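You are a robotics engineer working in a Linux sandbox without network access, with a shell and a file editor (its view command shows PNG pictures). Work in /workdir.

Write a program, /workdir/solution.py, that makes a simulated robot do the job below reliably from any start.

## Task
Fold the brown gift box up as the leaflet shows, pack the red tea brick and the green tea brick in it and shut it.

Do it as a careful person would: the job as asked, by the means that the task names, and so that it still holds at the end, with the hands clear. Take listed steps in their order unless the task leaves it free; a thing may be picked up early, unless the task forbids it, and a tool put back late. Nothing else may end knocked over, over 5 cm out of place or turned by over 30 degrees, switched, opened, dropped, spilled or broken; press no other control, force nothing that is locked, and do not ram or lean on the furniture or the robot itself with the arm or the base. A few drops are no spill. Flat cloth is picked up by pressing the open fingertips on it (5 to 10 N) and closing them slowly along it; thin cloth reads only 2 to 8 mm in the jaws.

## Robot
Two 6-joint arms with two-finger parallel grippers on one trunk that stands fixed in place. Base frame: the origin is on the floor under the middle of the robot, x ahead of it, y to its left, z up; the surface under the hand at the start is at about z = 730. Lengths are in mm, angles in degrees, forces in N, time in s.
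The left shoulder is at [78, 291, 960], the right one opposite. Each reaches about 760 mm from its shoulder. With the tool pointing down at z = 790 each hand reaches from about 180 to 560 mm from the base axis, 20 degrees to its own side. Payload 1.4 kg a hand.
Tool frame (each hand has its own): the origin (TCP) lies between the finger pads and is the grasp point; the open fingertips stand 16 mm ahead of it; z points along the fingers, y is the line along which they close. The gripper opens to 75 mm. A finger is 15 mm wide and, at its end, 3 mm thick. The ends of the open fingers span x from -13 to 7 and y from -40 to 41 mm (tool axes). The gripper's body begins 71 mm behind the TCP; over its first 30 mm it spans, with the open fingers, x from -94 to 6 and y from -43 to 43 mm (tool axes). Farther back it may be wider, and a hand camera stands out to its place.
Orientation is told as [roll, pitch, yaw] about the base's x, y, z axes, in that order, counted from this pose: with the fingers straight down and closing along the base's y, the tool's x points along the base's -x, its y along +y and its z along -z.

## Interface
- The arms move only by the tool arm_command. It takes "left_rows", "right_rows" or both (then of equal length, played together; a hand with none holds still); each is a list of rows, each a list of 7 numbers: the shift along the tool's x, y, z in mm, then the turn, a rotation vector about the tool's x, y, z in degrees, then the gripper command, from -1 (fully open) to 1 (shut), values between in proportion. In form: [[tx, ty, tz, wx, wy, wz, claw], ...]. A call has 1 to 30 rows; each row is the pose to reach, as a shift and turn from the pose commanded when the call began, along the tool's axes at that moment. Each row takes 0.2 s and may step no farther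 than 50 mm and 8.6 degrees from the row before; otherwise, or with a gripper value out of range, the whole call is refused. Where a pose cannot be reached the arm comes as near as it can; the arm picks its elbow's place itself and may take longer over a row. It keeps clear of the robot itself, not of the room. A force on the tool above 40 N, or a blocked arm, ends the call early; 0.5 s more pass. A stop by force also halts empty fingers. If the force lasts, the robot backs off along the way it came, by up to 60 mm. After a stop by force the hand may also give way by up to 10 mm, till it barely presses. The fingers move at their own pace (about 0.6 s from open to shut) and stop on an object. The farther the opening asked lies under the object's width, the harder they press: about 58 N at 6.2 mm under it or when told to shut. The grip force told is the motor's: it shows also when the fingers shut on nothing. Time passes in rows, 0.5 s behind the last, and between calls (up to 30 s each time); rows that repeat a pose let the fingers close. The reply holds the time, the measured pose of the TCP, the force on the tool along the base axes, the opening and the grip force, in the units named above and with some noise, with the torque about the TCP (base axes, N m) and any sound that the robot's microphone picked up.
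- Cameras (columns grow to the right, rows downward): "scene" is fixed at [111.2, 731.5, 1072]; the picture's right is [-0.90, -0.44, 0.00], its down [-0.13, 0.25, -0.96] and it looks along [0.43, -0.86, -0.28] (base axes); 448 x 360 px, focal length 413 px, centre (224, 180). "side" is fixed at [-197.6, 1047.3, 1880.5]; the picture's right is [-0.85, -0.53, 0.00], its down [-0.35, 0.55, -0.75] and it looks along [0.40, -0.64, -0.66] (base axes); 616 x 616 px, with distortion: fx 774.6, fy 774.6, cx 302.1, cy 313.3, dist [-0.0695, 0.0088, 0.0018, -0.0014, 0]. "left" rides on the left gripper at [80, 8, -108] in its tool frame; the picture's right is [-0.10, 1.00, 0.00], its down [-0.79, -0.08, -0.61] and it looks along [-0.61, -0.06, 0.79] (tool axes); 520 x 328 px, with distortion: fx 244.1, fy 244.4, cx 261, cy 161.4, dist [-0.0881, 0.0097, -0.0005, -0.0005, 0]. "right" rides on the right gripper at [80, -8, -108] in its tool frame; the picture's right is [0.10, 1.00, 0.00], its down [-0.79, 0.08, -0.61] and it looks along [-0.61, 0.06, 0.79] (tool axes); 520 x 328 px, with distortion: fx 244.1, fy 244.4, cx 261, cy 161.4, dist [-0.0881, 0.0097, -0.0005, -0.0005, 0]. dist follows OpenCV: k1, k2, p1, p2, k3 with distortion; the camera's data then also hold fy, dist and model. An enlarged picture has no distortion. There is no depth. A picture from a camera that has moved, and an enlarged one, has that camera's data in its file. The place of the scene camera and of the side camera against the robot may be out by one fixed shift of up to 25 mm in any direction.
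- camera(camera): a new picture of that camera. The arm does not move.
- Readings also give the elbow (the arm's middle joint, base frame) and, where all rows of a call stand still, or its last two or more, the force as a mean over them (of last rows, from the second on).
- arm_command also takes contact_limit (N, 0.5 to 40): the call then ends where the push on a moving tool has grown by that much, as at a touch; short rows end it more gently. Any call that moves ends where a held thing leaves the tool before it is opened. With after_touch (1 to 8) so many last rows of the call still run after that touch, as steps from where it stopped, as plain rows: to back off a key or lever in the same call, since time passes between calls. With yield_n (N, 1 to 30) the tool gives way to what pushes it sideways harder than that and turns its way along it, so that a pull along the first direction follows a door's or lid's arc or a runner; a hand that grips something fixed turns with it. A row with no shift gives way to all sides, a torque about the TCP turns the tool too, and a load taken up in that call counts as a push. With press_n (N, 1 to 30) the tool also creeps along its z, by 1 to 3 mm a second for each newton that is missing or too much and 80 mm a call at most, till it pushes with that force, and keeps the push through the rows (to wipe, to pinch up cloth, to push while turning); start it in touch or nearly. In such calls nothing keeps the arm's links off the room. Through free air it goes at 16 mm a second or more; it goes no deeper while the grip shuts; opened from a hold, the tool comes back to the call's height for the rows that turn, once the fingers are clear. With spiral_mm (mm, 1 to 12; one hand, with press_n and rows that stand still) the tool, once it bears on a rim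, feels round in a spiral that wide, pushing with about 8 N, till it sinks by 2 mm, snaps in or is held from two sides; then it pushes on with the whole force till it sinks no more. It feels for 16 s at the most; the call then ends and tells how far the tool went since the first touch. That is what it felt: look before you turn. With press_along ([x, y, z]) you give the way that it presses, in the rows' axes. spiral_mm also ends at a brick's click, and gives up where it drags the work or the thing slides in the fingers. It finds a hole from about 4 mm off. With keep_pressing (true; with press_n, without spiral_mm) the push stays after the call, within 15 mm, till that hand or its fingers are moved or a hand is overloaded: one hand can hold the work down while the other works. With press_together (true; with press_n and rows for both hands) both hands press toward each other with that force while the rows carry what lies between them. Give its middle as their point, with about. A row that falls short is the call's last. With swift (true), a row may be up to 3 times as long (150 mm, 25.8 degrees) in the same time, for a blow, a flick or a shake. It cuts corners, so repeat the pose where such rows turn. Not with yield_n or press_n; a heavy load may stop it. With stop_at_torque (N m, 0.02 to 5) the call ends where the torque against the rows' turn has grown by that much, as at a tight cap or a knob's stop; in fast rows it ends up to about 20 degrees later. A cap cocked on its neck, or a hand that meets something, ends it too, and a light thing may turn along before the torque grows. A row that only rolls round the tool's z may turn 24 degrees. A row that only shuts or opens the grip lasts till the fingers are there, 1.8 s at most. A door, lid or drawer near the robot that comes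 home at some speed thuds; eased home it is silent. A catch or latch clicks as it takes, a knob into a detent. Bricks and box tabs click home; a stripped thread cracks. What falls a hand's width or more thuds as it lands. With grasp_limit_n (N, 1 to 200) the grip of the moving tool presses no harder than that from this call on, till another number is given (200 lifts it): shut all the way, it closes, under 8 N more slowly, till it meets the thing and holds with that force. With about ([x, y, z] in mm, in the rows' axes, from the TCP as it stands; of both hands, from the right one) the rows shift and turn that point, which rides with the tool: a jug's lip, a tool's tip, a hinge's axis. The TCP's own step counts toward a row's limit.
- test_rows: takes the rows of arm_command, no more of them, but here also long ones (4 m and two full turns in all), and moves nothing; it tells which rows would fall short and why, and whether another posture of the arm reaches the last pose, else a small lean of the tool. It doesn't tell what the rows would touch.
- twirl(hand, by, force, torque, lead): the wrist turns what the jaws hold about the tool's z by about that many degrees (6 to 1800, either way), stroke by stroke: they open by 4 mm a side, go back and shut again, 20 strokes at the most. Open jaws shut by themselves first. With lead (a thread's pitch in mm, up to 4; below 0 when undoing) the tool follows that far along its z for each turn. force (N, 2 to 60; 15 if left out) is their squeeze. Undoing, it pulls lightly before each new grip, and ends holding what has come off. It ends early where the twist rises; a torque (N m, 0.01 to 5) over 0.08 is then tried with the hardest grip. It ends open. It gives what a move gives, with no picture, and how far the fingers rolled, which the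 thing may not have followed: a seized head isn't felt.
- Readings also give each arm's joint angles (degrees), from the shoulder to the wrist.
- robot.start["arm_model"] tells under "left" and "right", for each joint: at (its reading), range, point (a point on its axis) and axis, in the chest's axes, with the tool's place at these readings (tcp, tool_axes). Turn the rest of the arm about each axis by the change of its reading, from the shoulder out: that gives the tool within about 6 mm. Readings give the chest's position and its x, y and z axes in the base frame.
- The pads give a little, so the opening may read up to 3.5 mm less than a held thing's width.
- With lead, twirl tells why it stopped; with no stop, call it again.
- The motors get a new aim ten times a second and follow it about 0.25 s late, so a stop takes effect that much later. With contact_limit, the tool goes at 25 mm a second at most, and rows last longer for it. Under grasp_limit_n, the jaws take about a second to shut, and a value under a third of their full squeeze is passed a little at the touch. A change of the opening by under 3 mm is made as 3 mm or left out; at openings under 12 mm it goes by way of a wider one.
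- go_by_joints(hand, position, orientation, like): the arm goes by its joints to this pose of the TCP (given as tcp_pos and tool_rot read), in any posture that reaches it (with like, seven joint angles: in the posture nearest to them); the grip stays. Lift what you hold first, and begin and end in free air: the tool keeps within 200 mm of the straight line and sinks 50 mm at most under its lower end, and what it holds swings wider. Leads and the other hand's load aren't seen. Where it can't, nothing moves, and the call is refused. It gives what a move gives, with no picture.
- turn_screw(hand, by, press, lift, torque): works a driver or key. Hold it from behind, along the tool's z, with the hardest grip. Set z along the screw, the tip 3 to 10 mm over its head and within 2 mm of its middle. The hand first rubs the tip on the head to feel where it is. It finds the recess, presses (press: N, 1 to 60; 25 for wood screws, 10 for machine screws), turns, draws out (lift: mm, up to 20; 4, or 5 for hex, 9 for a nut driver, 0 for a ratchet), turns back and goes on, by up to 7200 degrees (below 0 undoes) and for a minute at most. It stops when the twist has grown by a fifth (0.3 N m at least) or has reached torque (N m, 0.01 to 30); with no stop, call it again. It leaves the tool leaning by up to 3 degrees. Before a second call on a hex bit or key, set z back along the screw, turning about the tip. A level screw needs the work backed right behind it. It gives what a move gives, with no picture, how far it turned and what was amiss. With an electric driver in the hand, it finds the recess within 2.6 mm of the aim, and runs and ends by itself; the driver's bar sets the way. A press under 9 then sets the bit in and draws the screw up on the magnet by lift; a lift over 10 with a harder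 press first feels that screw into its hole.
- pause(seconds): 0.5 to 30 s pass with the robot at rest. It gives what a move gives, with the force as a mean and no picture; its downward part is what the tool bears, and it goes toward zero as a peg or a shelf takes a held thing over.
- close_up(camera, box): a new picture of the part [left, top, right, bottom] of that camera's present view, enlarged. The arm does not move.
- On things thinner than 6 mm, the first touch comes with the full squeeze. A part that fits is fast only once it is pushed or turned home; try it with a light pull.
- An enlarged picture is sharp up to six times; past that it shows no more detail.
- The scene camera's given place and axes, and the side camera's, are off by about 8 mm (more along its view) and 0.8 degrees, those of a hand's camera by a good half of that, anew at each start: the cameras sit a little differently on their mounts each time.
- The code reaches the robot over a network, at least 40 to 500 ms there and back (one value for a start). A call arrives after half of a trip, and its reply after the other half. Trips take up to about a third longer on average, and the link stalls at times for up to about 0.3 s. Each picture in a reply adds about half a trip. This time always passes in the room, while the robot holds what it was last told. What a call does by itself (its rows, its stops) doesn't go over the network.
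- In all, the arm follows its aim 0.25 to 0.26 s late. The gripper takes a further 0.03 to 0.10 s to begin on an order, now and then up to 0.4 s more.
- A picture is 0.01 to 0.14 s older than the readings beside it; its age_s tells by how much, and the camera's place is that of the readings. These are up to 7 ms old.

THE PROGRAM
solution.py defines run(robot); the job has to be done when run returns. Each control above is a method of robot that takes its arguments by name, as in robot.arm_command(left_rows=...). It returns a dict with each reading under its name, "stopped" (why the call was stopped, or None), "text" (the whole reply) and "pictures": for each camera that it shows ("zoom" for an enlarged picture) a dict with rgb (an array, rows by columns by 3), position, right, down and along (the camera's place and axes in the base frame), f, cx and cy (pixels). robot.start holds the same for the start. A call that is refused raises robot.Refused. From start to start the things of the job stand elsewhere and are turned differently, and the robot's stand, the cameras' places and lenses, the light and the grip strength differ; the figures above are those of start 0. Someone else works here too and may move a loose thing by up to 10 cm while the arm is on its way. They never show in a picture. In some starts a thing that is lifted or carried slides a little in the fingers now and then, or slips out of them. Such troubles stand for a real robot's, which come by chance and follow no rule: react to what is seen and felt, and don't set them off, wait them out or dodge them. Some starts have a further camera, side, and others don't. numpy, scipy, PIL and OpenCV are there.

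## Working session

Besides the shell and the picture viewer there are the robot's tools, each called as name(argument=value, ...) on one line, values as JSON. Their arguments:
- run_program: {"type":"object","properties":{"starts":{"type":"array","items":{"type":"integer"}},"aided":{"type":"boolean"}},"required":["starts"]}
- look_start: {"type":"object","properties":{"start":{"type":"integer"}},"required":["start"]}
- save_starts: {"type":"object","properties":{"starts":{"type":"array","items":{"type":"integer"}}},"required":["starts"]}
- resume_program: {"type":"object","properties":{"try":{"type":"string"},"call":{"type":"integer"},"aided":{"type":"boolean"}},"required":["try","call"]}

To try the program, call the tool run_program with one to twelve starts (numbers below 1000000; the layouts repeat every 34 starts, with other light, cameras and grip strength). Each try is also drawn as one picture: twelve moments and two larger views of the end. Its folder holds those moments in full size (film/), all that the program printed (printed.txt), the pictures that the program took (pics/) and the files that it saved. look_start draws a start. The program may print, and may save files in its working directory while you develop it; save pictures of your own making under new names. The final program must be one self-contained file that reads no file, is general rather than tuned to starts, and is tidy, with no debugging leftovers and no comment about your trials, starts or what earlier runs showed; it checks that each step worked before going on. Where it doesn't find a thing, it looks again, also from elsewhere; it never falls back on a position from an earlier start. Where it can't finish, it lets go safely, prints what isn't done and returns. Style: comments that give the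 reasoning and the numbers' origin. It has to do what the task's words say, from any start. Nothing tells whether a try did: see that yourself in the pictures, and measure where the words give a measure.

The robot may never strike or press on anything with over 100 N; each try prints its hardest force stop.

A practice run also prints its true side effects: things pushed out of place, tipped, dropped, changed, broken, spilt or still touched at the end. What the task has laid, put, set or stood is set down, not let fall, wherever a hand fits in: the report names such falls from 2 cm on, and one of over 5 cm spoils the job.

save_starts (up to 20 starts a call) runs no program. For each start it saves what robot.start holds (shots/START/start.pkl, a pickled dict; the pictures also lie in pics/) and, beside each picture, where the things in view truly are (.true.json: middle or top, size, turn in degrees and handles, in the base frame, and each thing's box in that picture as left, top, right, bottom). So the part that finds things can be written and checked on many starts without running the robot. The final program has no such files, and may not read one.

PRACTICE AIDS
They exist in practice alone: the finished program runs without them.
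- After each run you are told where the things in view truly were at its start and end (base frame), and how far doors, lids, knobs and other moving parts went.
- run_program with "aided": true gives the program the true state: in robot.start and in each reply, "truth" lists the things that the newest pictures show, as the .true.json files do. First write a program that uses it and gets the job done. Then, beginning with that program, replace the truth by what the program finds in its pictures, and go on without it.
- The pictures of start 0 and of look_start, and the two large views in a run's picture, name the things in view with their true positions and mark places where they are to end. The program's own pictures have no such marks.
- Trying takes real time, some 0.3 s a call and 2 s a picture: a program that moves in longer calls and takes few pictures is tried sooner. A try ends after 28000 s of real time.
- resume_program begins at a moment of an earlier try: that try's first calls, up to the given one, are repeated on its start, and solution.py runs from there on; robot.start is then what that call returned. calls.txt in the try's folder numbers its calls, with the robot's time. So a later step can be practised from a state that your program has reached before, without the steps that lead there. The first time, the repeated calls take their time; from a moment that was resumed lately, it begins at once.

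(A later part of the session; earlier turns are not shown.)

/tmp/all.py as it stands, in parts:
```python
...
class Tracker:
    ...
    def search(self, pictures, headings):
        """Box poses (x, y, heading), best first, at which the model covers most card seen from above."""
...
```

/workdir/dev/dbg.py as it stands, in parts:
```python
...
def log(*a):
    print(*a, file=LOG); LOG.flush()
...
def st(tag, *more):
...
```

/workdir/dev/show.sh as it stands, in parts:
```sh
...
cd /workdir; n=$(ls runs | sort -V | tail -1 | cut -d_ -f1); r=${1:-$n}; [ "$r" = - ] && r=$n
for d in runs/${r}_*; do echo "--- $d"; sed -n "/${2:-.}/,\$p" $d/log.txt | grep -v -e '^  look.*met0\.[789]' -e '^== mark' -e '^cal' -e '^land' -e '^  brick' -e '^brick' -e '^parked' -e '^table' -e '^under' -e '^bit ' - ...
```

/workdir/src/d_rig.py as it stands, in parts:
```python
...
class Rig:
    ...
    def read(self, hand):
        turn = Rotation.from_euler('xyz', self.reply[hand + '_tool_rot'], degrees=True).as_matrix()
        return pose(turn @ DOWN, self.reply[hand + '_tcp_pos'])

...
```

```bash
cd /workdir; python3 - <<'E'
import re
for s in (109,111,113,117,119,121,125,127,129,131,133,135):
    L=open(f'runs/057_start{s}/log.txt').read().split('\n'); out=[]
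    for i,l in enumerate(L):
        if l.startswith('hold'):
            w=next(x for x in L[i::-1] if x.startswith('WORK')); lk=next(x for x in L[i::-1] if x.startswith('  look'))
            n=int(re.search(r' c(\d+)',l)[1])-int(re.search(r' c(\d+)',lk)[1])-2
            out.append(''.join(x[0] for x in w.split()[1:-2])+f"+{n}"+re.search(r'F(\[.*?\])',l)[1].replace('-0','0'))
    print(s,' '.join(out))
print()
for s in (109,111,113,117,119,121,125,127,129,131,133,135):
    T=open(f'runs/057_start{s}/log.txt').read()
    L=T.split('\n'); st={}; o=[]
    for l in L:
        for k,v in re.findall(r' ([A-Z]+)=(-?\d+)(?![\d/])',l):
            if not l.startswith(('  look','overlook')): st[k]=int(v)
        if l.startswith(('creased','ready','turn147')) and len(o)<5:
            o.append(f"{l.split()[0]} WT{st.get('WT')} IW{st.get('IW')} FW{st.get('FW')} E{st.get('LFE')},{st.get('RFE')} {' '.join(l.split()[-4:]) if not l.startswith('creased') else l.split('[')[-1]}")
    print(s,' | '.join(o))
E
```

```text
109 lfe+1[3 -1 23] rfe+2[7 -4 24] fw+0[4 -3 21] t+0[5 -3 22] t+0[4 -3 26] t+0[4 -3 23] t+0[7 -4 23] t+0[4 -3 22]
111 rfe+2[3 3 23] lfe+1[-2 3 24] fw+2[6 -4 20] t+2[5 -4 18] t+0[8 -1 23] lbe+1[3 -3 24] rbe+1[2 2 22] bw+0[-7 2 17] l+2[-3 1 15]
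113 rfe+2[-3 0 23] lfe+1[-2 1 23] fw+0[7 -1 20] t+0[5 -2 18] lbe+2[3 -3 24] rbe+1[1 2 22] bw+0[-10 -2 31] bw+0[-9 -2 23] l+0[-7 0 16]
117 rfe+2[1 6 23] lfe+1[-1 3 22] fw+1[4 0 19] t+1[7 -1 20] lbe+1[1 -1 23] rbe+1[2 3 24] bw+1[-2 -1 12] l+3[-5 -1 15]
119 rfe+1[-3 5 25] lfe+1[-1 3 24] fw+0[8 -2 23] t+0[7 -2 22] lbe+2[0 -5 25] rbe+1[1 4 25] bw+0[-7 2 19] l+2[-7 -1 15]
121 rfe+1[1 4 28] lfe+1[0 -3 27] fw+0[8 -3 23] t+0[8 -3 22] rbe+1[2 3 27] lbe+2[1 -1 23] bw+0[-6 1 16] l+2[-7 -1 16]
125 rfe+1[3 1 24] lfe+1[4 2 27] fw+0[5 0 19] t+0[7 -3 23] rbe+2[2 2 25] lbe+2[1 -2 24] bw+0[-4 1 14] l+1[-6 -1 14]
127 rfe+1[3 1 23] lfe+1[4 2 26] fw+1[4 2 21] t+0[8 -3 23] rbe+1[1 2 23] lbe+3[1 -4 25] bw+1[-6 0 14] l+0[-6 -1 14]
129 lfe+0[-2 -8 24] rfe+2[3 1 26] fw+1[8 1 20] t+0[7 -4 23] rbe+1[1 2 22] lbe+1[0 -6 25] bw+0[-7 -2 19] l+3[0 -1 1] l+2[-2 -1 14] l+1[-5 -1 14] l+1[-6 0 14] l+3[-6 0 15]
131 lfe+2[2 0 22] rfe+2[6 -4 23] fw+0[4 -3 18] t+1[6 -4 20] rbe+0[2 0 22] lbe+2[3 -3 24] bw+0[-8 -3 22] l+2[-3 -1 15]
133 lfe+2[3 -5 23] rfe+2[3 0 24] fw+1[4 1 19] t+0[8 -3 23] rbe+2[2 2 25] lbe+1[0 -5 24] rbe+1[3 3 25] rbe+2[0 4 24] bw+0[1 -5 16] bw+1[-2 -2 12] l+2[-4 0 15]
135 lfe+1[3 -2 24] rfe+1[7 -5 24] fw+0[6 -4 21] t+0[5 -3 20] rbe+0[3 -2 24] lbe+1[0 -1 22]

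109 creased WT85 IW29 FW0 E81,82 -41.2 4.7] | ready WT44 IW17 FW91 E99,98 [28.3 56.5] [0.9 31.0] | turn147 WT67 IW80 FW88 E90,90 [28.2 6.5] [-1.3 6.6] | ready WT44 IW65 FW91 E98,97 [30.2 60.4] [2.6 34.5] | turn147 WT51 IW97 FW88 E89,89 [28.2 10.1] [0.4 10.0]
111 creased WT97 IW15 FW0 E82,82 -43.1 5.6] | ready WT50 IW10 FW92 E100,101 [29.2 55.3] [1.7 30.1] | turn147 WT48 IW91 FW92 E94,94 [27.9 16.2] [-2.0 16.0] | ready WT77 IW102 FW90 E91,91 [26.1 59.6] [-1.8 34.6] | turn147 WT78 IW100 FW90 E90,90 [23.8 11.9] [-5.9 12.4]
113 creased WT97 IW15 FW0 E81,82 -37.7 2.6] | ready WT50 IW10 FW91 E99,98 [29.5 60.0] [2.3 34.4] | turn147 WT96 IW51 FW90 E90,90 [31.6 9.9] [2.4 9.4]
117 creased WT99 IW13 FW0 E82,81 -42.4 3.6] | ready WT50 IW13 FW93 E105,105 [28.7 58.8] [0.7 33.3] | turn147 WT82 IW66 FW90 E91,91 [24.6 8.4] [-4.1 8.9]
119 creased WT99 IW12 FW0 E82,82 -43.0 3.8] | ready WT51 IW11 FW92 E100,99 [28.4 58.3] [0.8 32.7] | turn147 WT94 IW53 FW90 E93,93 [25.9 7.9] [-3.3 8.1]
121 creased WT98 IW15 FW0 E81,81 -37.6 2.9] | ready WT50 IW11 FW91 E99,99 [28.8 56.6] [1.4 31.1] | turn147 WT97 IW53 FW88 E90,90 [30.9 5.2] [2.2 4.9]
125 creased WT96 IW18 FW0 E82,81 -37.7 3.8] | ready WT49 IW14 FW91 E104,101 [28.5 58.1] [0.8 32.5] | turn147 WT46 IW92 FW91 E94,94 [31.4 19.4] [1.4 18.9]
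127 creased WT96 IW17 FW0 E82,82 -35.5 4.2] | ready WT51 IW11 FW92 E104,104 [29.7 56.6] [2.3 31.4] | turn147 WT75 IW73 FW87 E89,89 [32.4 5.6] [3.2 5.3]
129 creased WT95 IW17 FW0 E82,82 -42.7 4.3] | ready WT49 IW13 FW91 E98,97 [28.6 55.4] [1.5 30.0] | turn147 WT76 IW73 FW90 E93,93 [27.6 5.5] [-1.2 5.7]
131 creased WT98 IW14 FW0 E82,82 -37.7 3.4] | ready WT52 IW9 FW91 E102,101 [29.1 58.1] [1.3 32.5] | turn147 WT95 IW55 FW90 E92,92 [30.0 9.7] [1.7 9.3]
133 creased WT101 IW9 FW0 E82,82 -41.7 5.9] | ready WT52 IW10 FW92 E104,104 [29.2 54.0] [1.2 28.3] | turn147 WT46 IW94 FW91 E93,93 [26.4 17.0] [-3.3 17.1]
135 creased WT95 IW11 FW8 E81,81 -35.1 2.3] | ready WT51 IW8 FW92 E104,107 [28.8 61.5] [1.0 35.6] | turn147 WT86 IW61 FW90 E93,93 [32.8 11.1] [3.8 10.6]
```

```bash
cd /workdir; for s in 111 113 117 119 121 125 127 131 133; do echo "-- $s"; sed -n '/^WORK lid [lr][a-z]* [0-9]/,$p' runs/057_start$s/log.txt | grep "^leaning\|^taken\|^turn15[89]\|^turn16[05]\|^shut" | sed 's/ g[0-9]*//g; s/ c[0-9]* t[0-9]*//; s/ w0.0//; s/ w2[01].[0-9]//; s/ [LR][BFL][EW]=[0-9]*//g; s/B\[.*\]-*[0-9][0-9]* \([A-Zt]\)/\1/' | cut -c1-130; done; sed -n '/mark recovered call 557/,$p' runs/057_start129/log.txt | grep -v "^  look\|^realigned" | sed 's/ g[0-9]*//g; s/(the readings.*//; s/ [LR][BFL][EW]=[0-9]*//g' | cut -c1-170 | head -48
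```

```text
-- 111
leaning l:F[-2 0 13] r:F[2 -3 1] w0.0 BW=91 LID=61 [76.7 92.3] [0.7 34.8]
taken l:F[0 0 2] r:F[1 -2 0] LID=66 FW=89 [78.8 92.4] [1.8 82.5]
turn158 l:F[-4 1 3] r:F[3 0 20] LID=69 LF=85 [-23.7 21.2] [9.9 69.9]
turn159 l:F[-5 -1 3] r:F[6 -2 16] LID=71 LF=98 [-23.5 21.3] [12.8 64.6]
turn160 l:F[-6 -1 2] r:F[7 -1 17] BW=90 LID=73 LF=107 [-23.7 21.3] [15.0 60.5]
turn165 l:F[-6 0 2] r:F[6 -1 17] LID=78 LF=110 [-24.0 21.4] [14.5 51.6]
shut l:F[0 1 -0] r:F[-0 1 -0] B[356 91]-75 177.4370860634458
-- 113
leaning l:F[-5 0 14] r:F[1 -1 2] w0.0 BW=91 LID=63 [75.3 91.2] [-4.1 36.3]
taken l:F[-0 -1 2] r:F[-0 -0 1] FW=89 LID=67 [76.3 89.6] [3.2 82.2]
turn158 l:F[-4 -0 2] r:F[3 0 23] BW=89 LID=73 LF=80 [-24.8 23.4] [9.5 69.3]
turn159 l:F[-6 -2 1] r:F[4 -1 22] BW=85 LID=79 LF=88 [-27.6 23.3] [13.8 65.0]
turn160 l:F[-6 -0 2] r:F[5 -1 22] LF=98 [-27.5 23.3] [14.9 59.5]
turn165 l:F[-5 0 2] r:F[4 -1 22] BW=86 LID=83 LF=102 [-27.4 23.3] [15.1 51.4]
shut l:F[1 1 -0] r:F[-0 0 -1] B[359 -66]-73 180.5967270863402
-- 117
leaning l:F[2 2 2] r:F[-5 -1 15] w0.0 IW=95 WT=84 BW=91 LID=61 [76.0 91.4] [-1.3 34.4]
taken l:F[1 1 1] r:F[0 1 1] FW=89 LID=66 [76.8 90.1] [4.0 84.0]
turn158 l:F[3 -0 22] r:F[-4 0 3] LID=69 LF=82 [-21.3 21.8] [10.6 71.3]
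turn159 l:F[7 0 21] r:F[-5 0 2] BW=88 LID=72 LF=96 [-22.2 21.7] [14.9 66.1]
turn160 l:F[6 0 21] r:F[-5 1 3] BW=86 LID=74 LF=104 [-23.6 21.8] [17.9 63.7]
turn165 l:F[5 0 21] r:F[-5 1 2] BW=85 LID=81 LF=106 [-24.6 21.7] [18.1 53.6]
shut l:F[-1 -1 -0] r:F[-0 -1 -0] B[412 6]107 178.11644830688402
-- 119
leaning l:F[1 1 1] r:F[-4 -0 13] w0.0 BW=91 LID=57 [73.8 89.6] [-6.5 31.0]
taken l:F[1 0 0] r:F[-1 1 2] FW=89 LID=66 LF=58 [75.5 88.9] [4.2 83.6]
turn158 l:F[4 0 24] r:F[-5 1 2] BW=89 LID=72 LF=85 [-24.0 24.6] [10.7 69.8]
turn159 l:F[5 -1 23] r:F[-5 2 2] BW=84 LID=78 LF=91 [-26.5 24.6] [14.4 65.5]
turn160 l:F[4 -0 23] r:F[-7 1 3] LID=78 LF=103 [-26.5 24.6] [17.4 63.0]
turn165 l:F[4 0 24] r:F[-5 0 2] BW=85 LID=82 LF=107 [-26.3 24.6] [16.7 53.5]
shut l:F[0 -0 -1] r:F[1 -1 -0] B[363 80]73 177.22891723701383
-- 121
leaning l:F[1 1 2] r:F[-4 -1 13] w0.0 BW=91 LID=54 [77.3 92.1] [-4.6 31.6]
taken l:F[1 1 -0] r:F[0 1 1] LF=58 LID=66 FW=89 [77.7 91.0] [4.4 83.8]
turn158 l:F[4 -1 23] r:F[-4 2 2] BW=84 LF=80 LID=76 [-27.2 23.9] [12.0 70.6]
turn159 l:F[5 2 24] r:F[-5 -0 3] LF=95 LID=77 [-27.0 23.9] [15.2 66.5]
turn160 l:F[4 1 23] r:F[-6 1 3] LF=104 LID=78 [-27.0 23.9] [17.7 61.5]
turn165 l:F[4 1 23] r:F[-7 1 4] BW=85 LF=106 LID=81 [-26.9 23.9] [16.8 53.0]
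shut l:F[0 -0 -1] r:F[1 -0 -0] B[365 82]74 178.9395982873749
-- 125
leaning l:F[1 1 2] r:F[-4 0 12] w0.0 BW=91 LID=59 [77.3 91.3] [-6.8 32.6]
taken l:F[-0 1 0] r:F[-0 0 2] FW=89 LID=65 [77.9 90.0] [3.6 85.0]
turn158 l:F[3 0 26] r:F[-5 0 2] BW=90 LID=70 LF=85 [-24.2 23.3] [10.5 70.2]
turn159 l:F[4 -0 27] r:F[-4 1 2] BW=84 LID=76 LF=89 [-27.6 23.6] [14.8 67.2]
turn160 l:F[4 0 27] r:F[-6 0 3] LID=77 LF=99 [-27.7 23.6] [17.4 63.8]
turn165 l:F[4 0 27] r:F[-6 0 3] BW=85 LID=82 LF=101 [-27.4 23.6] [16.6 53.4]
shut l:F[0 -1 -1] r:F[1 -1 -0] B[359 83]73 179.94328883639596
-- 127
leaning l:F[1 -0 2] r:F[-5 -0 11] w0.0 BW=91 LID=66 [76.5 91.1] [-6.9 33.6]
taken l:F[0 1 2] r:F[0 1 1] FW=89 LID=67 [77.1 90.2] [3.0 82.4]
turn158 l:F[3 1 18] r:F[-4 1 3] LID=67 LF=85 [-18.9 19.7] [10.4 70.7]
turn159 l:F[6 -1 20] r:F[-5 -0 3] LID=68 LF=100 [-18.6 19.6] [14.3 67.2]
turn160 l:F[5 -0 20] r:F[-6 0 2] LID=70 LF=109 [-18.9 19.6] [16.6 62.2]
turn165 l:F[5 -0 19] r:F[-5 -0 3] BW=90 LID=75 LF=113 [-19.0 19.6] [16.7 53.2]
shut l:F[-0 -1 -1] r:F[1 -1 -0] B[352 39]75 176.68080592721338
-- 131
leaning l:F[7 3 7] r:F[-4 -1 12] w0.0 FW=90 WT=83 IW=96 BW=91 LID=65 LF=55 [72.4 90.2] [-0.5 35.1]
taken l:F[2 1 1] r:F[-1 0 1] LID=68 LF=47 [76.3 88.7] [1.3 83.2]
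turn158 l:F[3 -0 20] r:F[-4 -1 3] LID=70 LF=82 [-24.0 21.7] [9.6 70.9]
turn159 l:F[6 2 19] r:F[-5 2 3] BW=85 LID=78 LF=88 [-27.2 21.6] [13.3 65.4]
turn160 l:F[6 0 18] r:F[-5 1 2] BW=84 LID=77 LF=99 [-27.6 21.6] [15.6 62.4]
turn165 l:F[5 0 19] r:F[-6 1 3] BW=85 LID=81 LF=103 [-27.4 21.6] [14.6 51.5]
shut l:F[-0 -1 -1] r:F[0 -1 -0] B[357 -88]74 180.49990831220316
-- 133
leaning l:F[3 1 2] r:F[-4 -1 14] w0.0 BW=91 LID=60 [74.4 86.3] [-2.2 34.2]
taken l:F[1 0 0] r:F[0 0 2] FW=89 LID=64 [76.5 87.1] [3.6 84.3]
turn158 l:F[5 1 19] r:F[-3 3 2] BW=90 LID=68 LF=80 [-22.4 23.4] [10.6 70.8]
turn159 l:F[5 1 20] r:F[-4 1 2] LID=69 LF=94 [-22.4 23.5] [14.9 68.0]
turn160 l:F[6 1 19] r:F[-5 0 2] LID=71 LF=103 [-22.5 23.5] [17.0 64.0]
turn165 l:F[6 0 19] r:F[-4 2 3] BW=89 LID=77 LF=104 [-22.9 23.4] [16.1 53.7]
shut l:F[-1 -1 -0] r:F[-0 -1 -0] B[402 8]108 180.09890012072213
== mark recovered call 557 t1312 wall2467 cpu81 mb141
move right 21 [360 -80] 75
AGAIN c561 t1324 r:F[-2 -3 13] w35.6 B[419 -93]-73 tilt2 moving the box the box is not where it was
overlook c568 t1334 B[422 -94]-72 BW=46 LID=54 LF=54 0.77 [421.2 -99.4 -71.9] FW=87 WT=84 IW=102 BW=50 LID=52 LF=25 LS=86 RS=87
== mark recovered call 568 t1334 wall2488 cpu85 mb143
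move right 21 [400 -80] 75
gripped c573 t1349 r:F[0 -1 0] w2.0 B[421 -97]-73 tilt1 BW=14 RS=88 LID=50 LF=72
moved c577 t1361 r:F[1 -2 -0] w30.0 B[399 -93]71 BW=16
== mark moved call 577 t1361 wall2521 cpu87 mb144
WORK lid left 13
hold c584 t1375 r:F[-2 -1 14] w0.0 B[399 -93]71 FW=91 LF=59
leaning c588 t1386 l:F[1 2 4] w0.0 r:F[-1 -2 13] w0.0 B[399 -93]71 IW=99 LS=92 RS=92 LID=80 [82.7 97.6] [0.1 35.8]
taken c595 t1397 l:F[1 -1 2] w0.0 r:F[-1 -0 1] w20.8 B[397 -102]71 FW=89 BW=58 [66.0 93.8] [2.4 92.0]
  # 596 ['left hand out of reach, approached as far as the arm can: row 12 (row 12: joint 4 at its end (1 is at the shoulder); short by 3.0 mm and 6.0 degrees)']
AGAIN c596 t1400 l:F[0 -0 0] w0.0 r:F[2 1 0] w20.8 B[397 -102]71 BW=39 LID=66 lid as the arm can: row 12 (row 12: joint 4 at its end (1 is at the shoulder); short by 3.0 
  # 598 ['left hand out of reach, approached as far as the arm can: row 2 (row 2: joint 4 at its end (1 is at the shoulder); short by 11.0 mm and 0.0 degrees)']
overlook c605 t1412 B[396 -102]72 LID=51 0.71 [399.2 -98.1 72.3] FW=87 WT=85 IW=104 BW=43 LID=24 LF=62 LS=86 RS=87
== mark recovered call 605 t1412 wall2588 cpu93 mb144
move left 21 [400 -80] 75
gripped c610 t1428 l:F[2 2 0] w2.0 B[397 -104]71 LS=89 BW=26
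moved c613 t1435 l:F[-0 -0 -0] w30.0 B[399 -95]71
== mark moved call 613 t1435 wall2614 cpu94 mb144
move left 21 [390 -80] 75
gripped c617 t1443 l:F[0 -0 2] w2.0 B[399 -96]70
moved c620 t1450 l:F[-0 1 -1] w30.0 B[398 -93]71 LS=88
== mark moved call 620 t1450 wall2634 cpu96 mb144
move left 21 [390 -80] 75
gripped c624 t1458 l:F[1 1 0] w2.0 B[397 -95]70 BW=25
moved c627 t1465 l:F[-1 -0 -1] w30.0 B[393 -87]72
== mark moved call 627 t1465 wall2653 cpu97 mb144
WORK lid left 9
hold c633 t1479 r:F[-5 -1 14] w0.0 B[393 -87]72 FW=91
leaning c637 t1490 l:F[1 2 4] w0.0 r:F[-6 -1 13] w0.0 B[393 -86]72 WT=80 BW=61 LID=77 [79.3 101.4] [-5.2 33.0]
taken c644 t1500 l:F[1 1 2] w0.0 r:F[0 2 1] w20.8 B[393 -86]72 FW=89 LID=78 [78.0 99.1] [4.3 79.7]
  # 645 ['left hand out of reach, approached as far as the arm can: row 10 (row 10: joint 4 at its end (1 is at the shoulder); short by 2.0 mm and 3.0 degrees)']
  # 646 ['left hand out of reach, approached as far as the arm can: row 2 (row 2: joint 4 at its end (1 is at the shoulder); short by 4.0 mm and 6.0 degrees)']
AGAIN c646 t1504 l:F[0 0 1] w0.0 r:F[2 -0 0] w20.8 B[393 -86]72 BW=38 LID=62 lid as the arm can: row 2 (row 2: joint 4 at its end (1 is at the shoulder); short by 4.0 mm 
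  # 648 ['left hand out of reach, approached as far as the arm can: row 2 (row 2: joint 4 at its end (1 is at the shoulder); short by 9.0 mm and 0.0 degrees)']
overlook c655 t1515 B[392 -87]73 LID=52 0.67 [395.8 -82.4 73.0] FW=87 WT=85 IW=104 BW=41 LID=29 LF=59 LS=87 RS=87
== mark recovered call 655 t1515 wall2720 cpu103 mb144
move right 21 [360 -80] -90
gripped c660 t1531 r:F[0 2 16] w2.4 B[396 -86]75 LS=89 BW=-0 LID=71
moved c665 t1548 r:F[2 -3 -1] w30.4 B[372 -70]-86 LS=90 BW=8 LID=50
== mark moved call 665 t1548 wall2804 cpu105 mb145
WORK lid right 13
hold c671 t1563 l:F[-6 0 14] w0.0 B[372 -71]-86 FW=91
  # 675 ['stopped in row 18 (right hand): the force on the tool passed its limit at 45 N 
AGAIN c675 t1573 l:F[-7 1 6] w0.0 r:F[2 -0 3] w0.0 B[369 -67]-88 LS=88 BW=48 LID=73 lid stopped in row 18 (right hand): the force on the tool passed its limit at 45 N (th
```

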